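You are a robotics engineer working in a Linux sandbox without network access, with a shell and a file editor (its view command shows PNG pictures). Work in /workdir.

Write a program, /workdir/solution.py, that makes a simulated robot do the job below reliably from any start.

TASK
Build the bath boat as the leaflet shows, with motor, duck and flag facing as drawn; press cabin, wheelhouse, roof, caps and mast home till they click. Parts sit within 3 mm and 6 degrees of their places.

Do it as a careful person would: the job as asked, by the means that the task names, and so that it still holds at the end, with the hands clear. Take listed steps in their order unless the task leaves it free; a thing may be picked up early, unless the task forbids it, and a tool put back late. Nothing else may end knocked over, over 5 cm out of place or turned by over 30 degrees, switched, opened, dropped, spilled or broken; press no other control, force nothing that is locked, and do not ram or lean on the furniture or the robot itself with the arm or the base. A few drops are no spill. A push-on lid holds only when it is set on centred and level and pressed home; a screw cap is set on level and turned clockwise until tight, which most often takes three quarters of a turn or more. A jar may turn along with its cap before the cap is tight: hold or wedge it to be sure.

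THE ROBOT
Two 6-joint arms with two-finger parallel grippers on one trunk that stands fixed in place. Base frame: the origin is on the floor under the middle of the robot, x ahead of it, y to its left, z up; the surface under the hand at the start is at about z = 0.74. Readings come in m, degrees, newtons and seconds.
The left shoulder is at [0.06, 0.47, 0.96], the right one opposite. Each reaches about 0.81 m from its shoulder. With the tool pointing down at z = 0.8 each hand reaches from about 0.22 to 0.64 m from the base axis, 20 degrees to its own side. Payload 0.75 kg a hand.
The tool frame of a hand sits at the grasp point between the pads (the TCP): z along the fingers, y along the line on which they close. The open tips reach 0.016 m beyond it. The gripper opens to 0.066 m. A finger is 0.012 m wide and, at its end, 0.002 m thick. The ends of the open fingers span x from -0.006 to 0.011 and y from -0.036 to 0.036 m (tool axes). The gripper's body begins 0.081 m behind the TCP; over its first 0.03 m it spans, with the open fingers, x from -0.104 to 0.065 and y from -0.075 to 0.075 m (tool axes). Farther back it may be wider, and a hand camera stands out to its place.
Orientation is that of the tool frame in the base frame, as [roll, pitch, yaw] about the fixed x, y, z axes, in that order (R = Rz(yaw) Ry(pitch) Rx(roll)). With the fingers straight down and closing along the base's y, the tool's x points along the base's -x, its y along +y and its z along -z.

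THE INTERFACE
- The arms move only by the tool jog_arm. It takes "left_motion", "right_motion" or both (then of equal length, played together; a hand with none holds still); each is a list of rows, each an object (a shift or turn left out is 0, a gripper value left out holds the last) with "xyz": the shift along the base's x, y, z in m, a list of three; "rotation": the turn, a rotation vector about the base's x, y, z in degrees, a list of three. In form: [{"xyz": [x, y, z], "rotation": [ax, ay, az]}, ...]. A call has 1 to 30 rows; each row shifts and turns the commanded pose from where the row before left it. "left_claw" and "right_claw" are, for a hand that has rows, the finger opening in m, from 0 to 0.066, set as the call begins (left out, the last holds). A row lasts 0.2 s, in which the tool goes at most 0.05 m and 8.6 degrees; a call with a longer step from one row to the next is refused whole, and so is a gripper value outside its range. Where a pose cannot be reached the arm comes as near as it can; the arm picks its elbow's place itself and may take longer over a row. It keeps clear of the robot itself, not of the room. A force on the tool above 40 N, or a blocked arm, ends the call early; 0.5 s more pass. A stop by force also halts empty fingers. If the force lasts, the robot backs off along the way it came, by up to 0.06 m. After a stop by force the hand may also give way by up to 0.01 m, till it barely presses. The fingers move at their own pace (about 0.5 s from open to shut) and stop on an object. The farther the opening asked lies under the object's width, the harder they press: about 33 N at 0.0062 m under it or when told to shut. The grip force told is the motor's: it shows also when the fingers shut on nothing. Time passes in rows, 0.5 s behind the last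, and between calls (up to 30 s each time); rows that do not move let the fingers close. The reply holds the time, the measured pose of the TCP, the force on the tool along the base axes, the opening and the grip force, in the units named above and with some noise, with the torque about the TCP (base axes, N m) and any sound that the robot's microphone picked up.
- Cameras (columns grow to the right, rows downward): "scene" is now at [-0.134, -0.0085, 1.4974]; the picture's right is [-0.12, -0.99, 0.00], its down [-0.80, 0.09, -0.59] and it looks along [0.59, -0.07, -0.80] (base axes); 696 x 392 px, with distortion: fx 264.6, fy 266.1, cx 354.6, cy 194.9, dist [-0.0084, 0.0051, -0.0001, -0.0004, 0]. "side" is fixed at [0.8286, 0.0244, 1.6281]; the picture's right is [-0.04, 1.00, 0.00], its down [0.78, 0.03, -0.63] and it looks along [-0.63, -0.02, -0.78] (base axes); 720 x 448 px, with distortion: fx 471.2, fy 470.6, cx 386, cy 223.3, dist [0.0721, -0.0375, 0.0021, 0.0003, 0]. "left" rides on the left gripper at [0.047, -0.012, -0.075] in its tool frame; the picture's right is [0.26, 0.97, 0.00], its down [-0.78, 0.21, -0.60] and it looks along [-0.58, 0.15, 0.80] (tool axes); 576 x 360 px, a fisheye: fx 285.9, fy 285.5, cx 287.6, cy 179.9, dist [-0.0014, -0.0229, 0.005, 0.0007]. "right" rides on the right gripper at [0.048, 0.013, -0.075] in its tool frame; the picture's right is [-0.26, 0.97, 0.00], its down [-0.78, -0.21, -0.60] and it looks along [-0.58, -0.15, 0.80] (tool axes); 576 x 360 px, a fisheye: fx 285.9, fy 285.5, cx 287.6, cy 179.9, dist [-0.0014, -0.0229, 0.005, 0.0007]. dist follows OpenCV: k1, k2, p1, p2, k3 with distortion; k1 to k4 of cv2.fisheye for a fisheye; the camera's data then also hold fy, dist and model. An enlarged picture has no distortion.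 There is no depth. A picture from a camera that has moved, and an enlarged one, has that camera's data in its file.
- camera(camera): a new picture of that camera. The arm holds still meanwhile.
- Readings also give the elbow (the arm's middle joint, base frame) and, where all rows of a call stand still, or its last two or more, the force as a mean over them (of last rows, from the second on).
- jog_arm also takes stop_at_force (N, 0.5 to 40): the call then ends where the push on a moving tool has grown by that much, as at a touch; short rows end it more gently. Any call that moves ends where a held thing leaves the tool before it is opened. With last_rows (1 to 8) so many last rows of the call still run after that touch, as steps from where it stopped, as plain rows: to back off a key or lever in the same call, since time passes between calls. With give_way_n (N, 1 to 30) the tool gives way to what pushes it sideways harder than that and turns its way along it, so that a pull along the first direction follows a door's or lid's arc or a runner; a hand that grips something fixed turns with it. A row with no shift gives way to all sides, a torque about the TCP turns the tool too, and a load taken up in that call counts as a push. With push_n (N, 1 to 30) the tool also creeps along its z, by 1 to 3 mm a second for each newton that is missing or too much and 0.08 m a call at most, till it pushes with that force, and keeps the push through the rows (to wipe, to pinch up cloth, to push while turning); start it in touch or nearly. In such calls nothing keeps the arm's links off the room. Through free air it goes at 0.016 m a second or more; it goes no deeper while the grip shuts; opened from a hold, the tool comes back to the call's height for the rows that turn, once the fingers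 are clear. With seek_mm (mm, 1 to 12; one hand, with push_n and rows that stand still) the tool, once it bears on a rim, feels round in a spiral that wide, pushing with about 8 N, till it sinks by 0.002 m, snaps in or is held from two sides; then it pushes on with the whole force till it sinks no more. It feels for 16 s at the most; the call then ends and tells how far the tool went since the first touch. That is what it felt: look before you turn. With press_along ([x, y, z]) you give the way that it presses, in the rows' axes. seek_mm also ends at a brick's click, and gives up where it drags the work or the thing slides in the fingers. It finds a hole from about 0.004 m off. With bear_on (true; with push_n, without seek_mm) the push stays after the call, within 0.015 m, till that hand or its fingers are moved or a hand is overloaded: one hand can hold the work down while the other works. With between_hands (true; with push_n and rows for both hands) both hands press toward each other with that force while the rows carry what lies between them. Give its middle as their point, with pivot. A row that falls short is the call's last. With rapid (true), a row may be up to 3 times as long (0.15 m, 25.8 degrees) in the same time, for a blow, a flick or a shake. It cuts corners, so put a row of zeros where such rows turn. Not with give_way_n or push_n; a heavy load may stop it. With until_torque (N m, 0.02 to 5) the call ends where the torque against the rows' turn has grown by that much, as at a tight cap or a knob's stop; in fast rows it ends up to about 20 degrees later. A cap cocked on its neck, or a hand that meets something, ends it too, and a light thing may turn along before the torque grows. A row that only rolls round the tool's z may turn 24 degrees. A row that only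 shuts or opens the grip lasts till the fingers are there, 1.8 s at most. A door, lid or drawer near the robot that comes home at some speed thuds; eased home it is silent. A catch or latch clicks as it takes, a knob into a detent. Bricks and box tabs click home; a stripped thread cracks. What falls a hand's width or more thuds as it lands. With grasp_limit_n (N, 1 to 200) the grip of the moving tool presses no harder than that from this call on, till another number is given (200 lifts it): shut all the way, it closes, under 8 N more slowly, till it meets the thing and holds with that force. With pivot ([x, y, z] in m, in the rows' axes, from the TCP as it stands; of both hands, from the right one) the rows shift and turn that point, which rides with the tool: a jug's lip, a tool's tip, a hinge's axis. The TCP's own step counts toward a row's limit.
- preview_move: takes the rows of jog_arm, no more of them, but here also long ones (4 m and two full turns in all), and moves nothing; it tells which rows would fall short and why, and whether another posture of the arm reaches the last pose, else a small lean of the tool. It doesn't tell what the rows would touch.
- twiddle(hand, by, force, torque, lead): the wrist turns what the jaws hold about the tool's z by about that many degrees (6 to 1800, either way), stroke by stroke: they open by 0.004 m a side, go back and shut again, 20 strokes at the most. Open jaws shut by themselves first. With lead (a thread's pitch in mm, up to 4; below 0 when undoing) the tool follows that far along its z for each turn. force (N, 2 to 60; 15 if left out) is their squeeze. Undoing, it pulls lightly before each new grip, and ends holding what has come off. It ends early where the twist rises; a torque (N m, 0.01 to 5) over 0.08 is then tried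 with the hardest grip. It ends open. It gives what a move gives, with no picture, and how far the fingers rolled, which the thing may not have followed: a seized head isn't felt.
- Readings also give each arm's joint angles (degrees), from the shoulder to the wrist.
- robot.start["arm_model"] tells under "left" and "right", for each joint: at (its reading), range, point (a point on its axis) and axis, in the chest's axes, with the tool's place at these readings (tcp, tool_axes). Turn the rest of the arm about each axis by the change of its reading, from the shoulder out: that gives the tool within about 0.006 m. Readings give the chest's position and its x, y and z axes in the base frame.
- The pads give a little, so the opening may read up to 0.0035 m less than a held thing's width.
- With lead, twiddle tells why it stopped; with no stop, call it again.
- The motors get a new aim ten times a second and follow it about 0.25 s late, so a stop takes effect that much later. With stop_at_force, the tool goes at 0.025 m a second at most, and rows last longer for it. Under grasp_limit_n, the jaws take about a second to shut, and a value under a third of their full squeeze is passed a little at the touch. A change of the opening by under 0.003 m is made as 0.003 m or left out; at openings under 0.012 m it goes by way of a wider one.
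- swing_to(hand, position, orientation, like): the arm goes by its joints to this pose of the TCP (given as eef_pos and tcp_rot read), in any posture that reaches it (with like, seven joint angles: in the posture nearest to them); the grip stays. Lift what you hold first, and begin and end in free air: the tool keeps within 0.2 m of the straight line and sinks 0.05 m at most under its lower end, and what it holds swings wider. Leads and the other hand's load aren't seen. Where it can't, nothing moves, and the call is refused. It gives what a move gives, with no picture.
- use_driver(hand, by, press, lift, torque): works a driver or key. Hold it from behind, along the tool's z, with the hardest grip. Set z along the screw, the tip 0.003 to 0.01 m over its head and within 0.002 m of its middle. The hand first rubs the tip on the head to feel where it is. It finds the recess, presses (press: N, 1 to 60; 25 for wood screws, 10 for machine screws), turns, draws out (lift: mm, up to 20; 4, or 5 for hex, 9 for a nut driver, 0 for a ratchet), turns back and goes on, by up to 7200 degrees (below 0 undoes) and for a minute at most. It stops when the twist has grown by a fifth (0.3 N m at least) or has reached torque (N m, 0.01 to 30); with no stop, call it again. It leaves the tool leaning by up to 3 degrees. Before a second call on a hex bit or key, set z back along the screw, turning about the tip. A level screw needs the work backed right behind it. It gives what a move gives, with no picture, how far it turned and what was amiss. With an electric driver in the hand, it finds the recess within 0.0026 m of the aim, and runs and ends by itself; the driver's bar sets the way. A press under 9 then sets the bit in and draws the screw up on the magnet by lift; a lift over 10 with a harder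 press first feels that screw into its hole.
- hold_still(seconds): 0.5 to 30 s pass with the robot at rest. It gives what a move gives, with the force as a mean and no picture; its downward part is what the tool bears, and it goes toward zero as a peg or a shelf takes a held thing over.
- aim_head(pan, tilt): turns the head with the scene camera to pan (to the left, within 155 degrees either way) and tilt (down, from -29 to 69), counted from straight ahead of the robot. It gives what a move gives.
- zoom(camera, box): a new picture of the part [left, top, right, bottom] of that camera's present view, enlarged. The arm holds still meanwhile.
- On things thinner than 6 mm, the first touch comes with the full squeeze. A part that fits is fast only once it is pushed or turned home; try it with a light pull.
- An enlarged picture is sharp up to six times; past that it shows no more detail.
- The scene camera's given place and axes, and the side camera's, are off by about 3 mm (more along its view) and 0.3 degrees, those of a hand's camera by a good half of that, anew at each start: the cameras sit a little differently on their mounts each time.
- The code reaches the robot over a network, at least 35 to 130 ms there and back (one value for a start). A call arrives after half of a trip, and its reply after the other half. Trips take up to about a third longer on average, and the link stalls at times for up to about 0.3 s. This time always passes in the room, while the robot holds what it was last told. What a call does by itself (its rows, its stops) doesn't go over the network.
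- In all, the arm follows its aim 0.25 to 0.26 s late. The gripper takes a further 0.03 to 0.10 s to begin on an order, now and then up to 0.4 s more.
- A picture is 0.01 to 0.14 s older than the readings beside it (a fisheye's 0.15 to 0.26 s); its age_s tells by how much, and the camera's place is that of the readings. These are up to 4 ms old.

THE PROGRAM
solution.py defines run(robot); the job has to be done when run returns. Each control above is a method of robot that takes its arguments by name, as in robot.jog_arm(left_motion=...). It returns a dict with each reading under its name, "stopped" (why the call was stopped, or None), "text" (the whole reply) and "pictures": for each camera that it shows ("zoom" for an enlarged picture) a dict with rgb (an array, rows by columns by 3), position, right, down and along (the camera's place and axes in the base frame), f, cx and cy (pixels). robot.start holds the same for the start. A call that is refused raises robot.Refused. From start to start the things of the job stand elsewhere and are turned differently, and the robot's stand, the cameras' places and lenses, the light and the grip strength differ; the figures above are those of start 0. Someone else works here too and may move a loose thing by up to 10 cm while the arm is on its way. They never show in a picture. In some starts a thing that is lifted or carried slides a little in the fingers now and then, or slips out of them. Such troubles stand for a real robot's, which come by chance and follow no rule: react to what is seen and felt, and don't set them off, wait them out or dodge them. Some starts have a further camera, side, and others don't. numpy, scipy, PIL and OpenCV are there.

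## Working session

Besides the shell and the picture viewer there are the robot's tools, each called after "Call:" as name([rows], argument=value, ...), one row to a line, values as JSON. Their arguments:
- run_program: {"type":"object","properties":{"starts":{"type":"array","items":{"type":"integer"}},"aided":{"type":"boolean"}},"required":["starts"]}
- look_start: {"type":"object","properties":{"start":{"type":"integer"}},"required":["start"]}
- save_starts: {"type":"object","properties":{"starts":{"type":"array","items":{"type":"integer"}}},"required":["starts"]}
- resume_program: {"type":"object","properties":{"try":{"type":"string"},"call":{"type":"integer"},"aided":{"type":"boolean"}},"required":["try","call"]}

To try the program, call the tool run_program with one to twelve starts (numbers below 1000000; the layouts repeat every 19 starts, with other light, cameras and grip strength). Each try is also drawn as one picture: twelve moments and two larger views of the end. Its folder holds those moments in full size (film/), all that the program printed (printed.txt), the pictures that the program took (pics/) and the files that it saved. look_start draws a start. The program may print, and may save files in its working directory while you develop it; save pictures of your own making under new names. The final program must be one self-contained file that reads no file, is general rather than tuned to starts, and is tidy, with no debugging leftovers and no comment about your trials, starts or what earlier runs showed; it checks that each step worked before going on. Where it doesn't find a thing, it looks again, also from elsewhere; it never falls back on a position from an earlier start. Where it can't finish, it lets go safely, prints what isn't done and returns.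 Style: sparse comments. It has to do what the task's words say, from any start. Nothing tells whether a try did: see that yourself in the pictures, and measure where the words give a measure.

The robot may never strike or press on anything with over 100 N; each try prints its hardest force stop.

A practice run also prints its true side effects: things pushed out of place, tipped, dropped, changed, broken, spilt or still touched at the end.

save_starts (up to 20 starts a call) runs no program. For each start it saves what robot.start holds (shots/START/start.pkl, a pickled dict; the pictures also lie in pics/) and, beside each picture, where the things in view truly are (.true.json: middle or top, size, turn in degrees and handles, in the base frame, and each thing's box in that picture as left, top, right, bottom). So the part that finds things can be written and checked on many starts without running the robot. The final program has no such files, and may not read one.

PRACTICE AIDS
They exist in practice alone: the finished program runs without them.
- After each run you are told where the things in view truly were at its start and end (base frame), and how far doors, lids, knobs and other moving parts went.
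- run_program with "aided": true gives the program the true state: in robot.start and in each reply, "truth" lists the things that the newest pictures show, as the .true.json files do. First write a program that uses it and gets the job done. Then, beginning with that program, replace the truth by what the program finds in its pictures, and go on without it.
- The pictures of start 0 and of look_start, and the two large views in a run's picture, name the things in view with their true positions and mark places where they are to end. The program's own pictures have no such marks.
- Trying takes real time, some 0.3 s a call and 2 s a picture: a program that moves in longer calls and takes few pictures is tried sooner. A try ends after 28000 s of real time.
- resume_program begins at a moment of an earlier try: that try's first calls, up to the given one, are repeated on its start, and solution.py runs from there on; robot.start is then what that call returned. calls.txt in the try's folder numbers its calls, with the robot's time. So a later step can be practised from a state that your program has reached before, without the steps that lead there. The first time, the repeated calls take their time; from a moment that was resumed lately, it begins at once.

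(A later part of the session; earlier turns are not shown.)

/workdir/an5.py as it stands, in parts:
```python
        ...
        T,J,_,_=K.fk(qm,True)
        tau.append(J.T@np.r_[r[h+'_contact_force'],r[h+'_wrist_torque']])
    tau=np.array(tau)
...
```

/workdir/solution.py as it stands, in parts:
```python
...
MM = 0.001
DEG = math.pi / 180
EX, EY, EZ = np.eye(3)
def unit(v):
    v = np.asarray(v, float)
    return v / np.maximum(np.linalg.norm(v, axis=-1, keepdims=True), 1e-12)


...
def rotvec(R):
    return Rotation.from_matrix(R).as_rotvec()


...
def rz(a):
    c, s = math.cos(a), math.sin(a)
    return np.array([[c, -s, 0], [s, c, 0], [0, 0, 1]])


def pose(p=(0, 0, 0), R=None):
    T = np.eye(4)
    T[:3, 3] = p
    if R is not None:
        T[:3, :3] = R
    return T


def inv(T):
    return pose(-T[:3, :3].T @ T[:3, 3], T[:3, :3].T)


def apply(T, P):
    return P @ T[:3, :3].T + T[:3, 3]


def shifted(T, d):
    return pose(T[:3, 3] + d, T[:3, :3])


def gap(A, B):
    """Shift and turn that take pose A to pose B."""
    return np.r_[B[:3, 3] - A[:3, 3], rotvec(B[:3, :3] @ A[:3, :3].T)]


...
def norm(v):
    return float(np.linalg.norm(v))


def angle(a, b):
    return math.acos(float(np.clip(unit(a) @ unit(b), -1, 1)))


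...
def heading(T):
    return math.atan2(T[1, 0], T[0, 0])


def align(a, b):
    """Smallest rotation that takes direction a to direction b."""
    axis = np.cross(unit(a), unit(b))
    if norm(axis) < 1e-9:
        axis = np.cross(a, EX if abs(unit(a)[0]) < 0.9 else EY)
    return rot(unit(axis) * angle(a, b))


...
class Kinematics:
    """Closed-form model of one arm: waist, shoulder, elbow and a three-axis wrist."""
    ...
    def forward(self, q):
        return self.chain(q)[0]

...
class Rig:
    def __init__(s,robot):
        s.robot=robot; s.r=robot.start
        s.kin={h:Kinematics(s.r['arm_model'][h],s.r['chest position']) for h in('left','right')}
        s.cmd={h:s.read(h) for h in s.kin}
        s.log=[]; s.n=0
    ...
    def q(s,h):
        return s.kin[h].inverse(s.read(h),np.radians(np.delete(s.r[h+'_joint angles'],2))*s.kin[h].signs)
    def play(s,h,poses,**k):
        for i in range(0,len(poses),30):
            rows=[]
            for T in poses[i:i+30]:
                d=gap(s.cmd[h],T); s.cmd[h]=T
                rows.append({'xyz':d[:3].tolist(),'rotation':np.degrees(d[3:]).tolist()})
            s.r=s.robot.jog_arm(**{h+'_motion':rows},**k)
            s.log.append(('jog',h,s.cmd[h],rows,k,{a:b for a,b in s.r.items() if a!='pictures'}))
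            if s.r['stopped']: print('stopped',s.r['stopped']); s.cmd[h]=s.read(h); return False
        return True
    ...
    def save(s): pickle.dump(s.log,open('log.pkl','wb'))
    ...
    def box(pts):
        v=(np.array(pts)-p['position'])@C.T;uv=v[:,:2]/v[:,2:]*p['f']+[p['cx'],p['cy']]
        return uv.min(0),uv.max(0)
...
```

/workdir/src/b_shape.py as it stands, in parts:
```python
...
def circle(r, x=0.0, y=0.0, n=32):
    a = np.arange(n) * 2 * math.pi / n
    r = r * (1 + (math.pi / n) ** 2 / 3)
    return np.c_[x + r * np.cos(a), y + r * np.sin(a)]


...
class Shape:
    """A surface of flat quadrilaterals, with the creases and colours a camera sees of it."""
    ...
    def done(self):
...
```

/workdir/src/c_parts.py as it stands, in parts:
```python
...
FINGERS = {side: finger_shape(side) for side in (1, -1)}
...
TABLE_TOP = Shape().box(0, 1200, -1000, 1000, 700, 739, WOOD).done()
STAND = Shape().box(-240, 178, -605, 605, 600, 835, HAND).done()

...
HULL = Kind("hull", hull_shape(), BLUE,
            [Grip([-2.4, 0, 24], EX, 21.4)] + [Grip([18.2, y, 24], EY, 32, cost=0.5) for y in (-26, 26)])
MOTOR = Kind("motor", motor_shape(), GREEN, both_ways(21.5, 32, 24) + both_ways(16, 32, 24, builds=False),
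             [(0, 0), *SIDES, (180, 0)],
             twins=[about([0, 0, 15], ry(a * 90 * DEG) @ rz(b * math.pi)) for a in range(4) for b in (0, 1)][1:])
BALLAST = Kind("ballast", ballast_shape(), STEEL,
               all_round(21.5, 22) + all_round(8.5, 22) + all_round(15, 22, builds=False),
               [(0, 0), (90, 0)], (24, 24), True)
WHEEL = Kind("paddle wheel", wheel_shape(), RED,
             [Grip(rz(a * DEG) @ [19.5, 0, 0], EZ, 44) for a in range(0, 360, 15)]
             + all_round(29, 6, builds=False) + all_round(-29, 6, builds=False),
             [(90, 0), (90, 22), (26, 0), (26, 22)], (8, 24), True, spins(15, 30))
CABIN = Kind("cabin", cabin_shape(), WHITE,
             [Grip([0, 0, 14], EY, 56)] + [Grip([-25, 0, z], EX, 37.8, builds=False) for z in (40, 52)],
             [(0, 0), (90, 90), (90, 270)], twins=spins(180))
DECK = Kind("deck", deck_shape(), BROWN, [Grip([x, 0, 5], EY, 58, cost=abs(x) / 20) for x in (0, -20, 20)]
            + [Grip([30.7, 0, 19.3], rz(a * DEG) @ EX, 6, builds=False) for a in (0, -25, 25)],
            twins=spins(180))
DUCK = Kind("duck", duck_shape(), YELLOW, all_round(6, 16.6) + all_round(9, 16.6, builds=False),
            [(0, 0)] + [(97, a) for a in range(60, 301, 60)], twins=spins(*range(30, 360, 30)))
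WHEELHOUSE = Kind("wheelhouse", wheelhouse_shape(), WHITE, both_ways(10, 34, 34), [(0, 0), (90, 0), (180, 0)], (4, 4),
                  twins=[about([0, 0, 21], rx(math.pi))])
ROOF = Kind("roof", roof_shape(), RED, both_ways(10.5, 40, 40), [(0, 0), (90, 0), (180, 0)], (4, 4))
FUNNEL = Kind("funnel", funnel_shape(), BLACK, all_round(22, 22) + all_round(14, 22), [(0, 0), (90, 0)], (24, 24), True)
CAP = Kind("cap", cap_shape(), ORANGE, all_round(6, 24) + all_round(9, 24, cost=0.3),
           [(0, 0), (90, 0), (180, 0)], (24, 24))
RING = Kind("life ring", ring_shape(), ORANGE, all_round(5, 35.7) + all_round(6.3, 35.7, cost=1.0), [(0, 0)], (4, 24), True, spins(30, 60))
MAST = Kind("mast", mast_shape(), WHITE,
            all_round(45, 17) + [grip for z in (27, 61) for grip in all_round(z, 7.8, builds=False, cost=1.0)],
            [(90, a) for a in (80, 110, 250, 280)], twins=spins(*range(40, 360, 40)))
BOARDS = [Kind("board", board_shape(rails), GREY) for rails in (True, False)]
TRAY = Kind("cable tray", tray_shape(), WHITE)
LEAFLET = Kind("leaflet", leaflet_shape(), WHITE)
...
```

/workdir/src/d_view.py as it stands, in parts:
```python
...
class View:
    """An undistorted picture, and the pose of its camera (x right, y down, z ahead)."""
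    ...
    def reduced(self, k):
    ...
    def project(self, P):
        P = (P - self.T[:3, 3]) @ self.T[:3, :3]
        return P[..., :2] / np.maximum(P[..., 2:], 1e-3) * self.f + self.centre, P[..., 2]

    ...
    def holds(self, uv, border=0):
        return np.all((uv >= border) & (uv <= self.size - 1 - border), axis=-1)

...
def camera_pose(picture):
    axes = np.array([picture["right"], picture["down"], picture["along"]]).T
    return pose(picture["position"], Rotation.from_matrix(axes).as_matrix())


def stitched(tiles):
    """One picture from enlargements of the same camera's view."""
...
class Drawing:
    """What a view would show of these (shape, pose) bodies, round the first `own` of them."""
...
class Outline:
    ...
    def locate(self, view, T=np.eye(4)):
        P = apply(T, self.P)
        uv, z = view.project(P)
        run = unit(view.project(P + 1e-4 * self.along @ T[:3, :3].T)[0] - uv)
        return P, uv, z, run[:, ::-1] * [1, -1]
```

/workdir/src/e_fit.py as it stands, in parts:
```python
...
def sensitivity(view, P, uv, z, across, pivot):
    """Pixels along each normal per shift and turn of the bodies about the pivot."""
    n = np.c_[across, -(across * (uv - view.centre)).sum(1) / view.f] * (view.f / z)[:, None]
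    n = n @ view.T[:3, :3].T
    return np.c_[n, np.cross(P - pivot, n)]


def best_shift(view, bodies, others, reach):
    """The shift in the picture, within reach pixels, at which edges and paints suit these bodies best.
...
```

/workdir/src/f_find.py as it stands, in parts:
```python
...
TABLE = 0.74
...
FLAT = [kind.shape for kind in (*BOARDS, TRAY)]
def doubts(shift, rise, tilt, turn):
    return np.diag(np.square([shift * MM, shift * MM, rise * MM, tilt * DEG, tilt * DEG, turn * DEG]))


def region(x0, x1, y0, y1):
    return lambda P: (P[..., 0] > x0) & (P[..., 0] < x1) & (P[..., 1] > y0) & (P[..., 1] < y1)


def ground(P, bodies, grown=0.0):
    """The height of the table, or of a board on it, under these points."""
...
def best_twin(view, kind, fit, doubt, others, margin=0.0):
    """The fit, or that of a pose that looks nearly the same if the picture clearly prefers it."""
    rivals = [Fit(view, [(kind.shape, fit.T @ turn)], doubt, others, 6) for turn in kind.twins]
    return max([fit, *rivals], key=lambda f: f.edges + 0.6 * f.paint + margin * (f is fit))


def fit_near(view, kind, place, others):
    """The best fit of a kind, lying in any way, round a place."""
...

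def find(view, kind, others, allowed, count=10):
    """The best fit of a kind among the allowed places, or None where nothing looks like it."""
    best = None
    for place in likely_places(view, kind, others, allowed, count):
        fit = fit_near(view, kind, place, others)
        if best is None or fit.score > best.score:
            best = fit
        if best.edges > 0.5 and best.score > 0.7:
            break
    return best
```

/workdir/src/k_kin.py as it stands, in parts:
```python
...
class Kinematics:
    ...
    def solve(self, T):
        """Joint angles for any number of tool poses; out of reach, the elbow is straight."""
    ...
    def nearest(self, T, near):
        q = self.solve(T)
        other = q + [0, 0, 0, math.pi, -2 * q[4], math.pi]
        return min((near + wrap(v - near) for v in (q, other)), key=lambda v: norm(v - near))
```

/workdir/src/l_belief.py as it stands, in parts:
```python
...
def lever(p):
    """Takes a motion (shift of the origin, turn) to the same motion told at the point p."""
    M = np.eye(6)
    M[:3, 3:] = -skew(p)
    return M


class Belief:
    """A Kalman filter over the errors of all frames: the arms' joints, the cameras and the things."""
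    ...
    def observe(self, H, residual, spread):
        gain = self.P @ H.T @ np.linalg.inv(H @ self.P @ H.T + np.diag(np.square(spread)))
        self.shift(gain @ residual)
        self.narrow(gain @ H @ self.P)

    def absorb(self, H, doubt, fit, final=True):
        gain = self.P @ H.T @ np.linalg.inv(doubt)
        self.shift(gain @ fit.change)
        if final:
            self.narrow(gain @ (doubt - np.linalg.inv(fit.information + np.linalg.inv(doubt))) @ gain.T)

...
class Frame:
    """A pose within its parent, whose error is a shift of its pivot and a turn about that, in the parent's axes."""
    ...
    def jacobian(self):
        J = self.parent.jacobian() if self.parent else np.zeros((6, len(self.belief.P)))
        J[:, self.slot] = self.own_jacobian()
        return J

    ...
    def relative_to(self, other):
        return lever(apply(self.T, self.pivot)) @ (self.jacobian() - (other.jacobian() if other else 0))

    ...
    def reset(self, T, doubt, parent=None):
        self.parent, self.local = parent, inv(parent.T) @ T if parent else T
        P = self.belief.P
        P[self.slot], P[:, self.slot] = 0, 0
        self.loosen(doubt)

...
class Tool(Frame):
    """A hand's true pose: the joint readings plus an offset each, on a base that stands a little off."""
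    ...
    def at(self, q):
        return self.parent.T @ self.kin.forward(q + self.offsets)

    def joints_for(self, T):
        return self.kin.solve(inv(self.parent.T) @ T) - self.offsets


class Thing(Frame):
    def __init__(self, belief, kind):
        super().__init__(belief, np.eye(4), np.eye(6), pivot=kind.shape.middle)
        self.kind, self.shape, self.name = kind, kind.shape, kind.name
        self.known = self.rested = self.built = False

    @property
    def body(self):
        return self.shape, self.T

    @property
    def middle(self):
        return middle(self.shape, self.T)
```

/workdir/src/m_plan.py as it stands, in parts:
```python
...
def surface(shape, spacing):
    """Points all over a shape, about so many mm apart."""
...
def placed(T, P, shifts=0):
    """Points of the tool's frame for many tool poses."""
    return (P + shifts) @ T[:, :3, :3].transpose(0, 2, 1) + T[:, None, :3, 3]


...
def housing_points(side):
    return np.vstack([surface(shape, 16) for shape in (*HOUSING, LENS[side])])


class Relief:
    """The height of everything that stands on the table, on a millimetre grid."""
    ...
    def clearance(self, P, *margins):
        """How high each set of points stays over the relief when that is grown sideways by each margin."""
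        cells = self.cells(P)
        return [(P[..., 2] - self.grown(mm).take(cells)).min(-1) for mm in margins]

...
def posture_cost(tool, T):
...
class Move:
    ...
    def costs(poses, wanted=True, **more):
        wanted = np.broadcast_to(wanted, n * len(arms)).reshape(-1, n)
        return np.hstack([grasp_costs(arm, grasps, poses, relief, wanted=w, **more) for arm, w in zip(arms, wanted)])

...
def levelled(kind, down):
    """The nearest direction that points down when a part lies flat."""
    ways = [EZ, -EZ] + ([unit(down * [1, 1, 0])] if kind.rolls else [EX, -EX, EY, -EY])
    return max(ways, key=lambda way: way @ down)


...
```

```bash
cd /workdir; cat > src/n_arm.py <<'EOF'


# ---------------------------------------------------------------- moving an arm

DOWN = np.diag([-1.0, 1, -1])
WIDE = 0.066
PLAY = np.array([0.13, 1.9, 0.42, 0.19, 0.3, 0.17]) * DEG
STIFFNESS = np.array([200, 290, 400, 40, 115, 29])
STILL = {"xyz": [0, 0, 0]}


class Trouble(Exception):
    pass


class Finger:
    def __init__(self, arm, side):
        self.arm, self.side, self.jacobian = arm, side, arm.tool.jacobian

    @property
    def body(self):
        return FINGERS[self.side], self.arm.tool.T @ pose(self.side * self.arm.width / 2 * EY)


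class Arm:
    """Drives one arm by its joints, allowing for their sag and for the play that friction gives them."""

    def __init__(self, robot, belief, name):
        start = robot.start
        self.robot, self.name, self.side = robot, name, 1 if name == "left" else -1
        self.kin = Kinematics(start["arm_model"][name], start["chest position"])
        self.tool = Tool(belief, self.kin)
        self.fingers = [Finger(self, side) for side in (1, -1)]
        self.housing = housing_points(self.side)
        self.held, self.parked, self.looseness = None, False, np.ones(6)
        self.read(start)
        self.take_stock()
        self.mount = inv(self.reading) @ camera_pose(start["pictures"][name])
        self.camera = Frame(belief, self.mount, doubts(2.5, 2.5, 0.25, 0.25), self.tool)

    def read(self, reply):
        told = {key.split("_", 1)[1]: value for key, value in reply.items() if key.startswith(self.name + "_")}
        self.reading = pose(told["eef_pos"], Rotation.from_euler("xyz", told["tcp_rot"], degrees=True).as_matrix())
        self.width, self.force = told["width"], np.array(told.get("mean force", told["contact_force"]))
        self.clicked = "click" in reply["text"].lower()
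        self.match(self.reading, np.radians(np.delete(told["joint angles"], 2)) * self.kin.signs)

    def match(self, T, q):
        """Sharpens the rounded joint readings by the tool's read pose."""
        weights = 1 / np.repeat([0.05 * MM, 0.05 * DEG], 3)
        for _ in range(2):
            J = weights[:, None] * self.kin.jacobian(q)
            q = q + np.linalg.solve(J.T @ J + np.eye(6) / (0.5 * DEG) ** 2, J.T @ (weights * gap(self.kin.forward(q), T)))
        self.tool.read(q)

    def take_stock(self):
        self.command, self.order = self.reading, self.tool.q
        self.sag, self.taken = np.zeros(6), np.zeros(6)

    def photo(self):
        picture = self.robot.zoom(camera=self.name, box=[108, 0, 468, 360])["pictures"]["zoom"]
        self.match(camera_pose(picture) @ inv(self.mount), self.tool.q)
        return View(picture, self.camera.T)

    def send(self, orders, **options):
        rows = []
        for order in orders:
            T = self.kin.forward(order)
            step = gap(self.command, T)
            n = int(max(norm(step[:3]) / 0.048, norm(step[3:]) / (8.4 * DEG))) + 1
            rows += [{"xyz": (step[:3] / n).tolist(), "rotation": np.degrees(step[3:] / n).tolist()}] * n
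            self.command, self.order = T, order
        rows += [STILL] * (2 if rows else 3)
        for first in range(0, len(rows), 30):
            reply = self.robot.jog_arm(**{self.name + "_motion": rows[first:first + 30]}, **options)
            self.read(reply)
            if reply["stopped"]:
                self.take_stock()
                raise Trouble(reply["stopped"])

    def grip(self, width):
        self.send([], **{self.name + "_claw": float(np.clip(width, 0, WIDE))})

    def play(self):
        reach = norm((self.reading[:3, 3] - self.kin.shoulder)[:2])
        return PLAY * self.looseness * [1, reach, 1, 1, 1, 1]

    def follow(self, path, pace=0.04, push=None):
        """Moves through these joint readings. With push it bears down with so many newtons, and learns nothing."""
        path = np.array([self.tool.q, *path])
        poses = [self.kin.forward(q) for q in path]
        steps = np.array([gap(a, b) for a, b in zip(poses, poses[1:])])
        lengths = np.maximum(np.linalg.norm(steps[:, :3], axis=1) / pace,
                             np.linalg.norm(steps[:, 3:], axis=1) / (8 * DEG)) + 1e-9
        rows = np.arange(int(lengths.sum() + 2.6))
        speeds = np.minimum(np.minimum(rows, rows[::-1]) + 0.5, 2.0)
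        marks = np.cumsum(speeds) / speeds.sum() * lengths.sum()
        track = np.column_stack([np.interp(marks, np.r_[0, np.cumsum(lengths)], column) for column in path.T])
        load = -(push or 0) * self.kin.jacobian(path[-1])[2] / STIFFNESS
        play, before, orders = self.play(), self.taken, []
        offset = self.order - path[0] - before * play
        for last, q, share in zip([path[0], *track], track, marks / marks[-1]):
            self.taken = np.where(np.abs(q - last) > 1e-8, np.sign(q - last), self.taken)
            if not orders and np.any(self.taken != before):
                orders.append(last + offset + self.taken * play)
            orders.append(q + offset + share * (self.sag + load - offset) + self.taken * play)
        self.parked = False
        self.send(orders)
        if push is None:
            if np.abs(path[-1] - path[0]).max() < 4 * DEG:
                over = (self.tool.q - path[-1]) * self.taken * (self.taken * before < 0)
                self.looseness = np.clip(self.looseness * (1 - 0.3 * over / play), 0.4, 1.8)
            self.sag = self.order - self.tool.q - self.taken * self.play()

    def miss(self, goal, point, q):
        """How far a point of the tool is from where it should be, and how the joints change that."""
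        T = self.tool.at(q)
        here = apply(T, point)
        J = lever(here - T[:3, 3]) @ block_diag(*[self.tool.parent.T[:3, :3]] * 2) @ self.kin.jacobian(q + self.tool.offsets)
        return np.r_[apply(goal, point) - here, gap(T, goal)[3:]], J

    def steer(self, goal, point=np.zeros(3), pace=0.008, push=None, slack=(0.35, 0.7, 0.7)):
        """A short move toward a true pose; joints that would have to turn back for little gain stay still."""
        weights = 1 / np.array([slack[0] * MM] * 2 + [slack[1] * MM] + [slack[2] * DEG] * 3)
        q = want = self.tool.q
        for _ in range(5):
            error, J = self.miss(goal, point, want)
            J = weights[:, None] * J
            want = want + np.linalg.solve(J.T @ J + np.eye(6) / (6 * DEG) ** 2, J.T @ (weights * error))
        options = []
        for used in map(np.array, itertools.product((True, False), repeat=6)):
            A, change = J[:, used], np.zeros(6)
            change[used] = (want - q)[used] + np.linalg.solve(
                A.T @ A + np.eye(used.sum()) / DEG ** 2, A.T @ J[:, ~used] @ (want - q)[~used])
            unsure = np.where(change * self.taken > 0, 0.015 * DEG, 0.22 * self.play()) * used
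            options.append((norm(J @ (q + change - want)) ** 2 + norm(J * unsure) ** 2, change))
        change = min(options, key=lambda option: option[0])[1]
        if change.any() or push is not None:
            self.follow([q + change], pace, push)
        return change.any()

    def reach(self, goal, point=np.zeros(3), slack=(0.35, 1.5, 0.7), tries=4):
        for _ in range(tries):
            error = self.miss(goal, point, self.tool.q)[0]
            if (norm(error[:2]) < 1.3 * slack[0] * MM and abs(error[2]) < 1.3 * slack[1] * MM
                    and norm(error[3:]) < 1.5 * slack[2] * DEG) or not self.steer(goal, point, slack=slack):
                break

    def points(self, width=None):
        half = (self.width if width is None else width) / 2
        P = [P + out * half for P, out in (TIPS, SHANKS)] + [self.housing]
        return np.vstack(P + ([apply(self.held.local, surface(self.held.shape, 6))] if self.held else []))

    def column(self, T, height, pull, near):
        """Joint readings from a pose straight up to a height, drawn in by pull or as the reach demands."""
        path = []
        rise = max(0.0, height - T[2, 3])
        for up in np.linspace(0, rise, int(rise / 0.02) + 2):
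            arm = T[:3, 3] + up * EZ - self.kin.hand * T[:3, 2] - self.kin.shoulder
            limit = max(0.985 * (self.kin.upper + self.kin.fore), norm(arm - up * EZ))
            inward = max(norm(arm[:2]) - math.sqrt(limit ** 2 - arm[2] ** 2), min(pull, max(0, up - 0.03)))
            goal = inv(self.tool.parent.T) @ shifted(T, up * EZ - inward * unit(arm * [1, 1, 0]))
            near = self.kin.nearest(goal, near + self.tool.offsets) - self.tool.offsets
            path.append(near)
        return path

    def route(self, goal, relief, margin):
        """Up, across and down to a pose, no higher than the things on the way demand."""
        start, points, routes = self.tool.T, self.points(), []
        lowest = min(max(start[2, 3], goal[2, 3]), min(start[2, 3], goal[2, 3]) + 0.1)
        for height, pull in itertools.product(lowest + np.arange(0, 0.25, 0.02), (0, 0.06)):
            up = self.column(start, height, pull, self.tool.q)
            down = self.column(goal, height, pull, self.tool.joints_for(goal))[::-1]
            across = np.linspace(up[-1], down[0], int(np.abs(down[0] - up[-1]) @ [30, 30, 20, 10, 10, 5]) + 2)
            P = placed(np.array([self.tool.at(q) for q in across]), points)
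            fair, tight = (c.min() for c in relief.clearance(P, 15 + margin, 7))
            routes.append((min(tight, 0.02) - 0.001 * len(routes) ** 0.5, [up, across, down]))
            if fair > (14 + margin) * MM:
                return routes[-1][1]
        return max(routes, key=lambda route: route[0])[1]

    def fly(self, goal, relief, margin=0):
        for leg in self.route(goal, relief, margin):
            if np.abs(leg[-1] - leg[0]).max() > 0.3 * DEG:
                self.follow(leg[1:])
EOF
cat > src/o_eyes.py <<'EOF'


# ---------------------------------------------------------------- keeping track of the things

SEARCH_ORDER = (HULL, DECK, WHEEL, CABIN, ROOF, MOTOR, CAP, CAP, RING, DUCK, MAST, WHEELHOUSE, FUNNEL, FUNNEL, BALLAST)


def model_doubt(sight, size):
    """How far a fit may be off for the shapes being a little wrong: most along the line of sight."""
    along, shape = np.outer(unit(sight), unit(sight)), 0.12 * MM / size
    shift = (0.1 * MM + 0.001 * norm(sight)) ** 2 * np.eye(3) + (norm(sight) * (0.002 + shape)) ** 2 * along
    return block_diag(shift, (0.1 * DEG + shape) ** 2 * np.eye(3))


def in_line(view, body, others):
    """Those of the others that may hide part of a body."""
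    eye = view.T[:3, 3]
    sight, size = middle(*body) - eye, body[0].radius
    hiding = []
    for shape, T in others:
        other = middle(shape, T) - eye
        cones = sum(math.asin(min(1, r / norm(v))) for r, v in ((size, sight), (shape.radius, other)))
        if shape in FINGERS.values() or (angle(sight, other) < cones and norm(other) - shape.radius < norm(sight) + size):
            hiding.append((shape, T))
    return hiding


def visible_share(view, bodies, hiding):
    uv, z = view.project(apply(bodies[0][1], surface(bodies[0][0], 6)))
    inside = float((view.holds(uv) & (z > 0.02)).mean())
    if inside < 0.1:
        return 0.0
    alone, amid = (len(Drawing(view, bodies + others, len(bodies), 40).inside(9999)[0]) for others in ([], hiding))
    return inside * amid / max(alone, 1)


def convincing(fit):
    return fit.length >= 30 and fit.edges > 0.3 and fit.score > 0.36


class Bench:
    """The two arms and the things on the table, as far as the cameras have shown them."""

    def __init__(self, robot):
        self.robot, self.belief = robot, Belief()
        self.arms = [Arm(robot, self.belief, name) for name in ("left", "right")]
        self.things = [Thing(self.belief, kind) for kind in SEARCH_ORDER]
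        self.hull, self.fixtures, self.boards = self.things[0], [(STAND, np.eye(4))], []
        self.caution = 20

    def bodies(self, *without):
        held = [arm.held for arm in self.arms]
        return self.fixtures + [t.body for t in self.things if t.placed and t not in without and t not in held]

    def relief(self, *without):
        return Relief(self.bodies(*without))

    def group(self, thing):
        return [thing] + [t for t in self.things if thing is self.hull and t.built]

    def inside(self, P):
        return self.between_boards.find_simplex(P[..., :2]) >= 0

    def park(self, arm):
        if not arm.parked:
            goal = pose([0.25, 0.46 * arm.side, 1.08], DOWN)
            arm.fly(goal, self.relief() if self.boards else Relief([(STAND, np.eye(4)), (UNSEEN, np.eye(4))]), self.caution)
            arm.parked = True

    def fly(self, arm, goal):
        self.park(self.arms[arm is self.arms[0]])
        arm.fly(goal, self.relief(), self.caution)

    def overview(self):
        """A sharp picture of the table from the head, with the arms out of the way."""
        for arm in self.arms:
            self.park(arm)
        self.robot.aim_head(pan=0, tilt=52)
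        whole = View(self.robot.camera(camera="scene")["pictures"]["scene"])
        uv = whole.project(np.array(list(itertools.product((0.18, 0.72), (-0.62, 0.62), (0.74, 0.8)))))[0]
        tile = whole.size // 6
        low, high = np.maximum(uv.min(0), 0), np.minimum(uv.max(0), whole.size) - tile
        xs, ys = (np.linspace(a, b, math.ceil((b - a) / (n - 3)) + 1).astype(int) for a, b, n in zip(low, high, tile))
        boxes = [[int(v) for v in (x, y, x + tile[0], y + tile[1])] for y in ys for x in xs]
        return View(stitched([self.robot.zoom(camera="scene", box=box)["pictures"]["zoom"] for box in boxes]))

    def survey(self):
        view = self.overview()
        self.search(view, self.hull, region(0.17, 0.56, -0.62, 0.62))
        for kind, side in zip(BOARDS, (1, -1)):
            fit = find(view, kind, self.bodies(), region(0.17, 0.5, *sorted((0.1 * side, 0.55 * side))), 3)
            if fit is None or fit.edges < 0.2:
                raise Trouble("the parts boards are not in sight")
            self.boards.append((kind.shape, pose([*fit.T[:2, 3], TABLE], rz(heading(fit.T)))))
            self.fixtures.append(self.boards[-1])
        self.centre = np.mean([T[:3, 3] for _, T in self.boards], 0)
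        self.between_boards = Delaunay(np.vstack([apply(T, shape.convex)[:, :2] for shape, T in self.boards]))
        for kind, offset in ((LEAFLET, (0.3, 0, 0)), (TRAY, (0.29, 0.4, 0)), (TRAY, (0.29, -0.4, 0))):
            T = fit_near(view, kind, self.centre + offset, self.bodies()).T
            self.fixtures.append((kind.shape, pose([*T[:2, 3], TABLE], rz(heading(T)))))
        for thing in self.things:
            if not thing.known:
                self.search(view, thing, self.near_boards(0.0))

    def near_boards(self, more):
        x, y, _ = self.centre
        return region(max(0.17, x - 0.14 - more), x + 0.21 + more, y - 0.53 - more, y + 0.53 + more)

    def search(self, view, thing, allowed, least=0.4):
        others = [t.body for t in self.things if t.known and t not in self.group(thing)]
        fit = find(view, thing.kind, self.fixtures + others, allowed)
        if fit and fit.score > least and fit.edges > 0.25:
            self.put_at(thing, fit.T)

    def put_at(self, thing, T):
        thing.reset(T, doubts(5, 4, 6, 6) if thing is not self.hull else doubts(5, 4, 1, 3))
        thing.known = thing.placed = True
        thing.rested = thing.sure = False
        self.rest(thing)

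    def rest(self, thing):
        """Takes in that a thing which stands on level ground touches it, and lies flat on it."""
        if thing.rested or thing.parent:
            return
        T, H = thing.T, thing.relative_to(None)
        P = apply(T, thing.shape.convex)
        heights = [ground(P, self.fixtures, grown) for grown in (-0.004, 0.004)]
        down = -T[2, :3]
        flat = levelled(thing.kind, down)
        upright = abs(flat[2]) > 0.5
        level_ground = np.ptp(heights) == 0 or thing is self.hull
        if not level_ground or angle(down, flat) > 15 * DEG or (not upright and thing.kind in (DUCK, MAST)):
            return
        turn = rotvec(align(T[:3, :3] @ flat, -EZ))
        axes = [unit(np.cross(T[:3, 2], EZ))] if thing.kind.rolls and not upright else [EX, EY]
        height = TABLE if thing is self.hull else heights[0][0]
        rise = height + ((thing.shape.convex - thing.shape.middle) @ flat).max() - thing.middle[2]
        rows, residual = np.array([H[2]] + [a @ H[3:] for a in axes]), np.array([rise] + [a @ turn for a in axes])
        spread = np.array([0.25 * MM] + [0.1 * DEG + 0.1 * MM / thing.shape.radius] * len(axes))
        if np.all(residual ** 2 < 12 * (np.diag(rows @ self.belief.P @ rows.T) + 4 * spread ** 2)):
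            self.belief.observe(rows, residual, spread)
            thing.rested = True

    def track(self, view, camera, group, hiding):
        """Fits a rigid group to a hand's picture and, if that convinces, takes it into the belief."""
        for again in (False, True):
            view.T, bodies, others = camera.T, [t.body for t in group], [t.body for t in hiding]
            others = in_line(view, bodies[0], others)
            centre = middle(*bodies[0])
            H = lever(centre) @ (group[0].jacobian() - camera.jacobian())
            doubt = H @ self.belief.P @ H.T + model_doubt(centre - view.T[:3, 3], bodies[0][0].radius)
            outline = Drawing(view, bodies + others, len(bodies), 60).outline(60)
            if len(outline.P) < 12:
                return None
            J = sensitivity(view, *outline.locate(view), centre)
            reach, guess = 2.5 * math.sqrt(np.percentile(((J @ doubt) * J).sum(1), 80)), None
            if again:
                reach = 6
            elif reach > 16:
                small = view.reduced(min(reach / 16, 8))
                guess = best_shift(small, bodies, others, 18)[1][0][1]
                reach = min(reach, 4 * view.f / small.f + 6)
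            fit = Fit(view, bodies, doubt, others, max(reach, 6), guess)
            if not convincing(fit) or fit.change @ fit.prior @ fit.change > 60:
                fit.taken = False
                return fit
            final = again or (guess is None and norm(fit.change[:3]) < 2 * MM and norm(fit.change[3:]) < 2 * DEG)
            self.belief.absorb(H, doubt, fit, final)
            fit.taken = True
            if final:
                return fit

    def hiding(self, arm, group):
        return arm.fingers + [t for t in self.things if t.known and t not in group and t is not self.arms[arm is self.arms[0]].held]

    def look(self, arm, *focus):
        """Takes a picture with a hand's camera and follows up the things in it. Returns those that were recognised."""
        self.view = view = arm.photo()
        eye, seen, missed = view.T[:3, 3], [], []
        if not arm.held and arm.width > 0.06 and self.caution:
            self.track(view, arm.camera, arm.fingers, [])
        near = [t for t in self.things if t.known and (t in focus or not t.parent or t is arm.held)
                and norm(t.middle - eye) < 0.3 + t.shape.radius]
        for thing in sorted(near, key=lambda t: (t in focus and t is not self.hull, -t.shape.radius / norm(t.middle - eye))):
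            view.T, group = arm.camera.T, self.group(thing)
            hiding = self.hiding(arm, group)
            share = visible_share(view, [t.body for t in group], in_line(view, thing.body, [t.body for t in hiding]))
            if share < (0.12 if thing in focus or thing is self.hull else 0.5):
                continue
            fit = self.track(view, arm.camera, group, hiding)
            if fit and fit.taken:
                seen.append(thing)
                if share > 0.7 and not thing.built and (thing in focus or not thing.sure):
                    self.check_twins(view, arm, thing, fit)
                self.rest(thing)
            elif share > (0.3 if thing in focus or thing is self.hull else 0.75) and not thing.parent:
                missed.append(thing)
        for thing in missed:
            if self.find_again(view, arm, thing):
                seen.append(thing)
        return seen

    def check_twins(self, view, arm, thing, fit):
        view.T = arm.camera.T
        fit = Fit(view, [thing.body], doubts(1.5, 1.5, 4, 12), fit.others, 6)
        best = best_twin(view, thing.kind, fit, doubts(1.5, 1.5, 4, 12), fit.others, 0.06 if thing.sure else 0.02)
        if best is not fit:
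            thing.local, thing.rested = thing.local @ inv(thing.T) @ best.T, False
            thing.loosen(doubts(1.5, 1.5, 4, 8))
            self.track(view, arm.camera, [thing], self.hiding(arm, [thing]))
        thing.sure = thing.sure or norm(thing.middle - view.T[:3, 3]) < 0.2

    def find_again(self, view, arm, thing):
        """Looks round the place where a thing was expected; if it is not there, it counts as lost."""
        group, before = self.group(thing), thing.T
        hiding = self.hiding(arm, group)
        thing.loosen(doubts(4, 3, 5, 8) if thing is not self.hull else doubts(8, 0.3, 0.3, 4))
        fit = self.track(view, arm.camera, group, hiding)
        if not (fit and fit.taken) and thing is not self.hull:
            view.T = arm.camera.T
            fit = fit_near(view, thing.kind, thing.middle, self.fixtures + [t.body for t in hiding])
            if fit.edges > 0.4 and fit.score > 0.5 and apart(thing.shape, fit.T, [t.body for t in hiding]):
                self.put_at(thing, fit.T)
                fit = self.track(view, arm.camera, group, hiding)
            else:
                fit = None
        thing.known, thing.rested = bool(fit and fit.taken), False
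        return thing.known

    def vantage(self, arm, target, away, turn=None):
        """A pose from which a hand's camera sees a spot from so far away, and what it costs."""
        yaws = np.arange(0, 360, 15) * DEG
        sight = apply(arm.mount, away * unit([0, -0.12, 1]))
        T = np.array([pose(target - rz(yaw) @ DOWN @ sight, rz(yaw) @ DOWN) for yaw in yaws])
        cost = posture_cost(arm.tool, T) + (0 if turn is None else 1 - np.cos(yaws - turn))
        cost[self.relief().clearance(placed(T, arm.points(WIDE)), 15 + self.caution)[0] < (15 + self.caution) * MM] = np.inf
        return T[cost.argmin()], cost.min()

    def tour(self, more=0.0):
        """Each hand looks over its side of the table, which also tells how it truly sits."""
        spots = ((0.0, 0.0, 1.0), (0.1, 0.2, 2.6), (0.1, 0.42, 0.8), (-0.04, 0.4, -1.2), (-0.04, 0.2, 0.0))
        for arm in self.arms:
            for x, y, turn in spots:
                target = self.centre + [x, y * arm.side, 0] if y or not self.hull.known else self.hull.middle
                T, cost = self.vantage(arm, target, 0.27, -turn * arm.side)
                if np.isfinite(cost) and not arm.held:
                    self.fly(arm, T)
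                    arm.grip(WIDE)
                    self.look(arm)
                    for thing in self.things:
                        if not thing.known:
                            self.view.T = arm.camera.T
                            self.search(self.view, thing, self.near_boards(more), 0.55)
                    if more and all(t.known for t in self.things):
                        return
EOF
python - <<'EOF'
import re
p='/workdir/src/f_find.py';s=open(p).read()
s=s.replace('''def find(view, kind, others, allowed, count=10):''','''def apart(shape, T, others):
    return all(norm(middle(*other) - middle(shape, T)) > 0.012 for other in others if other[0] not in FLAT)


def find(view, kind, others, allowed, count=10):''')
s=s.replace('''        if best is None or fit.score > best.score:
            best = fit
        if best.edges > 0.5 and best.score > 0.7:
            break
''','''        if apart(kind.shape, fit.T, others) and (best is None or fit.score > best.score):
            best = fit
            if best.edges > 0.5 and best.score > 0.7:
                break
''')
open(p,'w').write(s)
p='/workdir/src/c_parts.py';s=open(p).read()
s=s.replace('''STAND = Shape()''','''UNSEEN = Shape().box(178, 800, -800, 800, 700, 860, ANY).done()
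STAND = Shape()''')
open(p,'w').write(s)
p='/workdir/src/l_belief.py';s=open(p).read()
s=s.replace('''        self.known = self.rested = self.built = False
''','''        self.known = self.placed = self.sure = self.rested = self.built = False

    def loosen(self, doubt):
        axis = self.local[:3, 2] * (self.kind.folds == 24)
        keep = block_diag(np.eye(3), np.eye(3) - np.outer(axis, axis))
        super().loosen(keep @ doubt @ keep)
''')
s=s.replace('''class Thing(Frame):
''','''class Thing(Frame):
    """known: it is where it is believed to be. placed: it has been seen at all. sure: no twin pose is likelier."""

''')
open(p,'w').write(s)
EOF
cat > hooks.py <<'EOF'


# ---- dev hooks
import pickle, time, traceback, os
from PIL import Image
np.set_printoptions(precision=2, suppress=True, linewidth=220)
LOG = open("log.txt", "w")
STATE = dict(n=0, calls=0, fits=[], reply=None)
def log(*a): print(f"[{STATE['calls']}]", *a, file=LOG, flush=True)
class Proxy:
    def __init__(s, robot): s._r = robot; s.start = robot.start; s.Refused = robot.Refused
    def __getattr__(s, name):
        f = getattr(s._r, name)
        def call(**k):
            STATE['calls'] += 1
            r = f(**k); STATE['reply'] = r
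            if name == 'jog_arm':
                known = ('time_s', 'left_', 'right_', 'chest', 'head pan', 'left joints', 'right joints')
                extra = [l for l in r['text'].split('\n') if not l.startswith(known)]
                if extra or r['stopped']: log('   TEXT', r['stopped'], extra)
            return r
        return call
def wrap_method(cls, name, after=None, before=None):
    old = getattr(cls, name)
    def new(self, *a, **k):
        if before: before(self, *a, **k)
        r = old(self, *a, **k)
        if after: after(self, r, *a, **k)
        return r
    setattr(cls, name, new)
def mmdeg(d): return np.round(d[:3] / MM, 1).tolist(), np.round(d[3:] / DEG, 1).tolist()
def after_follow(s, r, path, pace=0.04, push=None):
    e = gap(s.kin.forward(path[-1]), s.kin.forward(s.tool.q))
    log(f"  {s.name[0]} go p{np.round(s.tool.T[:3, 3], 4).tolist()} off", *mmdeg(e), 'F', s.force.tolist(), f'w{s.width * 1000:.1f}',
        '' if push is None else f'push {push}', 'q', np.round(s.tool.q / DEG).astype(int).tolist() if pace > .02 else ''.join('-0+'[int(t) + 1] for t in s.taken))
wrap_method(Arm, 'follow', after_follow)
wrap_method(Arm, 'grip', lambda s, r, w: log(f"  {s.name[0]} grip {w * 1000:.1f} -> {s.width * 1000:.1f} F", s.force.tolist(), STATE['reply'][s.name + '_finger_force']))
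def after_track(s, fit, view, camera, group, hiding):
    if fit is None: return
    name = getattr(group[0], 'name', 'fingers')
    STATE['fits'].append((name, fit, view.project(fit.outline.P)[0] if False else fit.outline.locate(fit.drawing.view)[1] * view.f / fit.drawing.view.f, group))
    log(f"    fit {name:12} {'ok ' if fit.taken else 'BAD'} e{fit.edges:.2f} p{fit.paint:.1f} n{fit.length} m{fit.change @ fit.prior @ fit.change:.0f}", *mmdeg(fit.change))
wrap_method(Bench, 'track', after_track)
def before_look(s, arm, *focus):
    STATE['fits'] = []; STATE['n'] += 1; log(f"  LOOK {STATE['n']} {arm.name[0]}", [t.name for t in focus])
    STATE['t0'] = time.process_time()
TRUE = {'hull': 'toy boat hull', 'motor': 'clockwork motor', 'ballast': 'ballast weight', 'paddle wheel': 'paddle wheel', 'cabin': 'boat cabin', 'deck': 'upper deck', 'duck': 'duck captain', 'wheelhouse': 'wheelhouse', 'roof': 'wheelhouse roof', 'funnel': 'boat funnel', 'cap': 'funnel cap', 'life ring': 'toy life ring', 'mast': 'flag mast'}
def after_look(s, seen, arm, *focus):
    view = s.view; view.T = arm.camera.T
    im = np.ascontiguousarray(view.rgb).copy()
    im = cv2.resize(im, None, fx=1.5, fy=1.5, interpolation=cv2.INTER_CUBIC)
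    taken = {id(g[0]): f.taken for _, f, _, g in STATE['fits']}
    items = [t for t in s.things if t.known and t is not s.arms[arm is s.arms[0]].held] + arm.fingers
    for t in items:
        if visible_share(view, [t.body], []) == 0: continue
        o = Drawing(view, [t.body] + in_line(view, t.body, [u.body for u in items if u is not t]), 1, 200).outline(120)
        col = {True: (0, 255, 0), False: (255, 0, 0), None: (0, 255, 255)}[taken.get(id(t))]
        for p in (view.project(o.P)[0] + .5) * 1.5 - .5:
            cv2.circle(im, (int(p[0] * 16), int(p[1] * 16)), 10, col, -1, cv2.LINE_AA, 4)
    cv2.putText(im, f"{STATE['n']} {arm.name} call {STATE['calls']}", (3, 16), 0, 0.6, (255, 255, 0), 2)
    Image.fromarray(im).save(f"look{STATE['n']:03d}.jpg", quality=88)
    pickle.dump(dict(T=view.T, f=view.f, centre=view.centre, arm=arm.name, width=arm.width, tool=arm.tool.T, q=arm.tool.q, call=STATE['calls'],
                     jpg=cv2.imencode('.png', view.rgb)[1], truth=STATE['reply'].get('truth'), held=arm.held and s.things.index(arm.held),
                     things=[(t.name, t.T, t.known, t.built) for t in s.things]), open(f"look{STATE['n']:03d}.pkl", 'wb'))
    tr = STATE['reply'].get('truth') or []
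    for t in set(focus) & set(seen):
        c = [u for u in tr if u['name'] == TRUE[t.name]]
        H = t.relative_to(arm.tool); sd = np.sqrt(np.diag(H @ s.belief.P @ H.T))
        u = min(c, key=lambda u: norm(u['centre'] - t.middle)) if c else None
        log(f"    = {t.name} at", np.round(t.middle, 4).tolist(), f"yaw {heading(t.T) / DEG:.1f} tilt {angle(t.T[:3, 2], EZ) / DEG:.1f} sd", *mmdeg(sd),
            *(['true', u['centre'], u['yaw'], u['tilt']] if u else []))
    if s.caution: log('    offsets', arm.tool.offsets / DEG, 'cam', *mmdeg(gap(arm.mount, arm.camera.local)), f"cpu {time.process_time() - STATE['t0']:.1f}")
wrap_method(Bench, 'look', after_look, before_look)
wrap_method(Bench, 'search', lambda s, r, view, t, *a: log('  search', t.name, t.known, np.round(t.middle, 3).tolist(), f"tilt {angle(t.T[:3, 2], EZ) / DEG:.0f}"))
wrap_method(Bench, 'find_again', lambda s, r, view, arm, t: log('    find_again', t.name, r))
def after_overview(s, view): Image.fromarray(view.rgb).save(f"over{STATE['calls']:04d}.jpg", quality=85)
wrap_method(Bench, 'overview', after_overview)
_trouble = Trouble.__init__
def trouble_init(s, *a): log('TROUBLE', *a); _trouble(s, *a)
Trouble.__init__ = trouble_init
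for extra in globals().get('MORE_HOOKS', []): extra()
_run = run
def run(robot):
    t0 = time.time()
    try: _run(Proxy(robot))
    except Exception: log(traceback.format_exc()); print(traceback.format_exc()[-700:])
    print(f"calls {STATE['calls']} looks {STATE['n']} real {time.time() - t0:.0f}s cpu {time.process_time():.0f}s")
EOF
cat > exp/tour.py <<'EOF'
def run(robot):
    b = Bench(robot)
    b.survey()
    b.tour()
    b.caution = 0
    for arm in b.arms: b.park(arm)
    for t in b.things: log(t.name, t.known, t.rested, t.sure, np.round(t.middle, 4).tolist(), f"yaw {heading(t.T) / DEG:.1f} tilt {angle(t.T[:3, 2], EZ) / DEG:.1f}")
EOF
cat src/*.py exp/tour.py hooks.py > solution.py; python -c "import ast;ast.parse(open('solution.py').read())"
```

```text
(no output)
```

Call:
run_program(starts=[0,10], aided=true)

```text
start 0: the program ran to its end; ended at 98 s after 60 calls; force stops 0; side effects: none; picture: runs/009_start0/film.png
truly, at the start (base frame, m): toy boat hull middle [0.431, -0.016, 0.763], turned 97.0 degrees; ballast weight middle [0.375, 0.171, 0.763], turned -109.0 degrees; clockwork motor middle [0.302, 0.204, 0.764], turned -26.0 degrees; paddle wheel middle [0.444, 0.457, 0.772], turned 146.0 degrees; upper deck middle [0.228, 0.321, 0.759], turned -91.0 degrees; duck captain middle [0.43, 0.297, 0.761], turned 144.0 degrees; boat funnel middle [0.369, -0.294, 0.766], turned -28.0 degrees; boat funnel middle [0.406, -0.494, 0.751], turned 168.0 degrees; toy life ring middle [0.248, -0.459, 0.753], turned 162.0 degrees; boat cabin middle [0.311, 0.308, 0.776], turned -81.0 degrees; wheelhouse middle [0.428, 0.199, 0.765], turned -44.0 degrees; wheelhouse roof middle [0.273, -0.228, 0.755], turned 166.0 degrees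; funnel cap middle [0.417, -0.202, 0.751], turned -83.0 degrees; funnel cap middle [0.464, -0.303, 0.754], turned 78.0 degrees; flag mast middle [0.361, -0.385, 0.754], turned 106.0 degrees; boat parts board middle [0.322, 0.273, 0.747], turned -91.0 degrees
truly, at the end (base frame, m): toy boat hull middle [0.431, -0.016, 0.763], turned 97.0 degrees; ballast weight middle [0.375, 0.171, 0.763], turned -109.0 degrees; clockwork motor middle [0.302, 0.204, 0.764], turned -26.0 degrees; paddle wheel middle [0.444, 0.457, 0.772], turned 146.0 degrees; upper deck middle [0.228, 0.321, 0.759], turned -91.0 degrees; duck captain middle [0.43, 0.297, 0.761], turned 144.0 degrees; boat funnel middle [0.369, -0.294, 0.766], turned -28.0 degrees; boat funnel middle [0.406, -0.494, 0.751], turned 168.0 degrees; toy life ring middle [0.248, -0.459, 0.753], turned 162.0 degrees; boat cabin middle [0.311, 0.308, 0.776], turned -81.0 degrees; wheelhouse middle [0.428, 0.199, 0.765], turned -44.0 degrees; wheelhouse roof middle [0.273, -0.228, 0.755], turned 166.0 degrees; funnel cap middle [0.417, -0.202, 0.751], turned -83.0 degrees; funnel cap middle [0.464, -0.303, 0.754], turned 78.0 degrees; flag mast middle [0.361, -0.385, 0.754], turned 106.0 degrees; boat trim board middle [0.33, -0.335, 0.752], turned -90.0 degrees
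calls 60 looks 10 real 103s cpu 10s

start 10: the program ran to its end; ended at 112 s after 65 calls; force stops 0; side effects: none; picture: runs/009_start10/film.png
truly, at the start (base frame, m): toy boat hull middle [0.464, 0.044, 0.763], turned 115.0 degrees; ballast weight middle [0.471, 0.48, 0.751], turned 4.0 degrees; clockwork motor middle [0.527, 0.336, 0.764], turned -66.0 degrees; paddle wheel middle [0.51, 0.248, 0.775], turned 101.0 degrees; upper deck middle [0.316, 0.364, 0.759], turned -88.0 degrees; duck captain middle [0.447, 0.237, 0.761], turned 141.0 degrees; boat funnel middle [0.347, -0.325, 0.766], turned -1.0 degrees; boat funnel middle [0.515, -0.432, 0.751], turned -179.0 degrees; toy life ring middle [0.444, -0.152, 0.751], turned -177.0 degrees; boat cabin middle [0.389, 0.442, 0.776], turned -105.0 degrees; wheelhouse middle [0.362, 0.239, 0.765], turned 93.0 degrees; wheelhouse roof middle [0.43, -0.408, 0.755], turned 43.0 degrees; funnel cap middle [0.384, -0.232, 0.754], turned 117.0 degrees; funnel cap middle [0.526, -0.279, 0.754], turned -128.0 degrees; flag mast middle [0.404, -0.335, 0.754], turned 17.0 degrees; boat parts board middle [0.412, 0.321, 0.747], turned -88.0 degrees
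truly, at the end (base frame, m): toy boat hull middle [0.464, 0.044, 0.763], turned 115.0 degrees; ballast weight middle [0.471, 0.48, 0.751], turned 4.0 degrees; clockwork motor middle [0.527, 0.336, 0.764], turned -66.0 degrees; paddle wheel middle [0.51, 0.248, 0.775], turned 101.0 degrees; upper deck middle [0.316, 0.364, 0.759], turned -88.0 degrees; duck captain middle [0.447, 0.237, 0.761], turned 141.0 degrees; boat funnel middle [0.347, -0.325, 0.766], turned -1.0 degrees; boat funnel middle [0.515, -0.432, 0.751], turned -179.0 degrees; toy life ring middle [0.444, -0.152, 0.751], turned -177.0 degrees; boat cabin middle [0.389, 0.442, 0.776], turned -105.0 degrees; wheelhouse middle [0.362, 0.239, 0.765], turned 93.0 degrees; wheelhouse roof middle [0.43, -0.408, 0.755], turned 43.0 degrees; funnel cap middle [0.384, -0.232, 0.754], turned 117.0 degrees; funnel cap middle [0.526, -0.279, 0.754], turned -128.0 degrees; flag mast middle [0.404, -0.335, 0.754], turned 17.0 degrees; boat parts board middle [0.412, 0.321, 0.747], turned -88.0 degrees
calls 65 looks 10 real 121s cpu 21s
```

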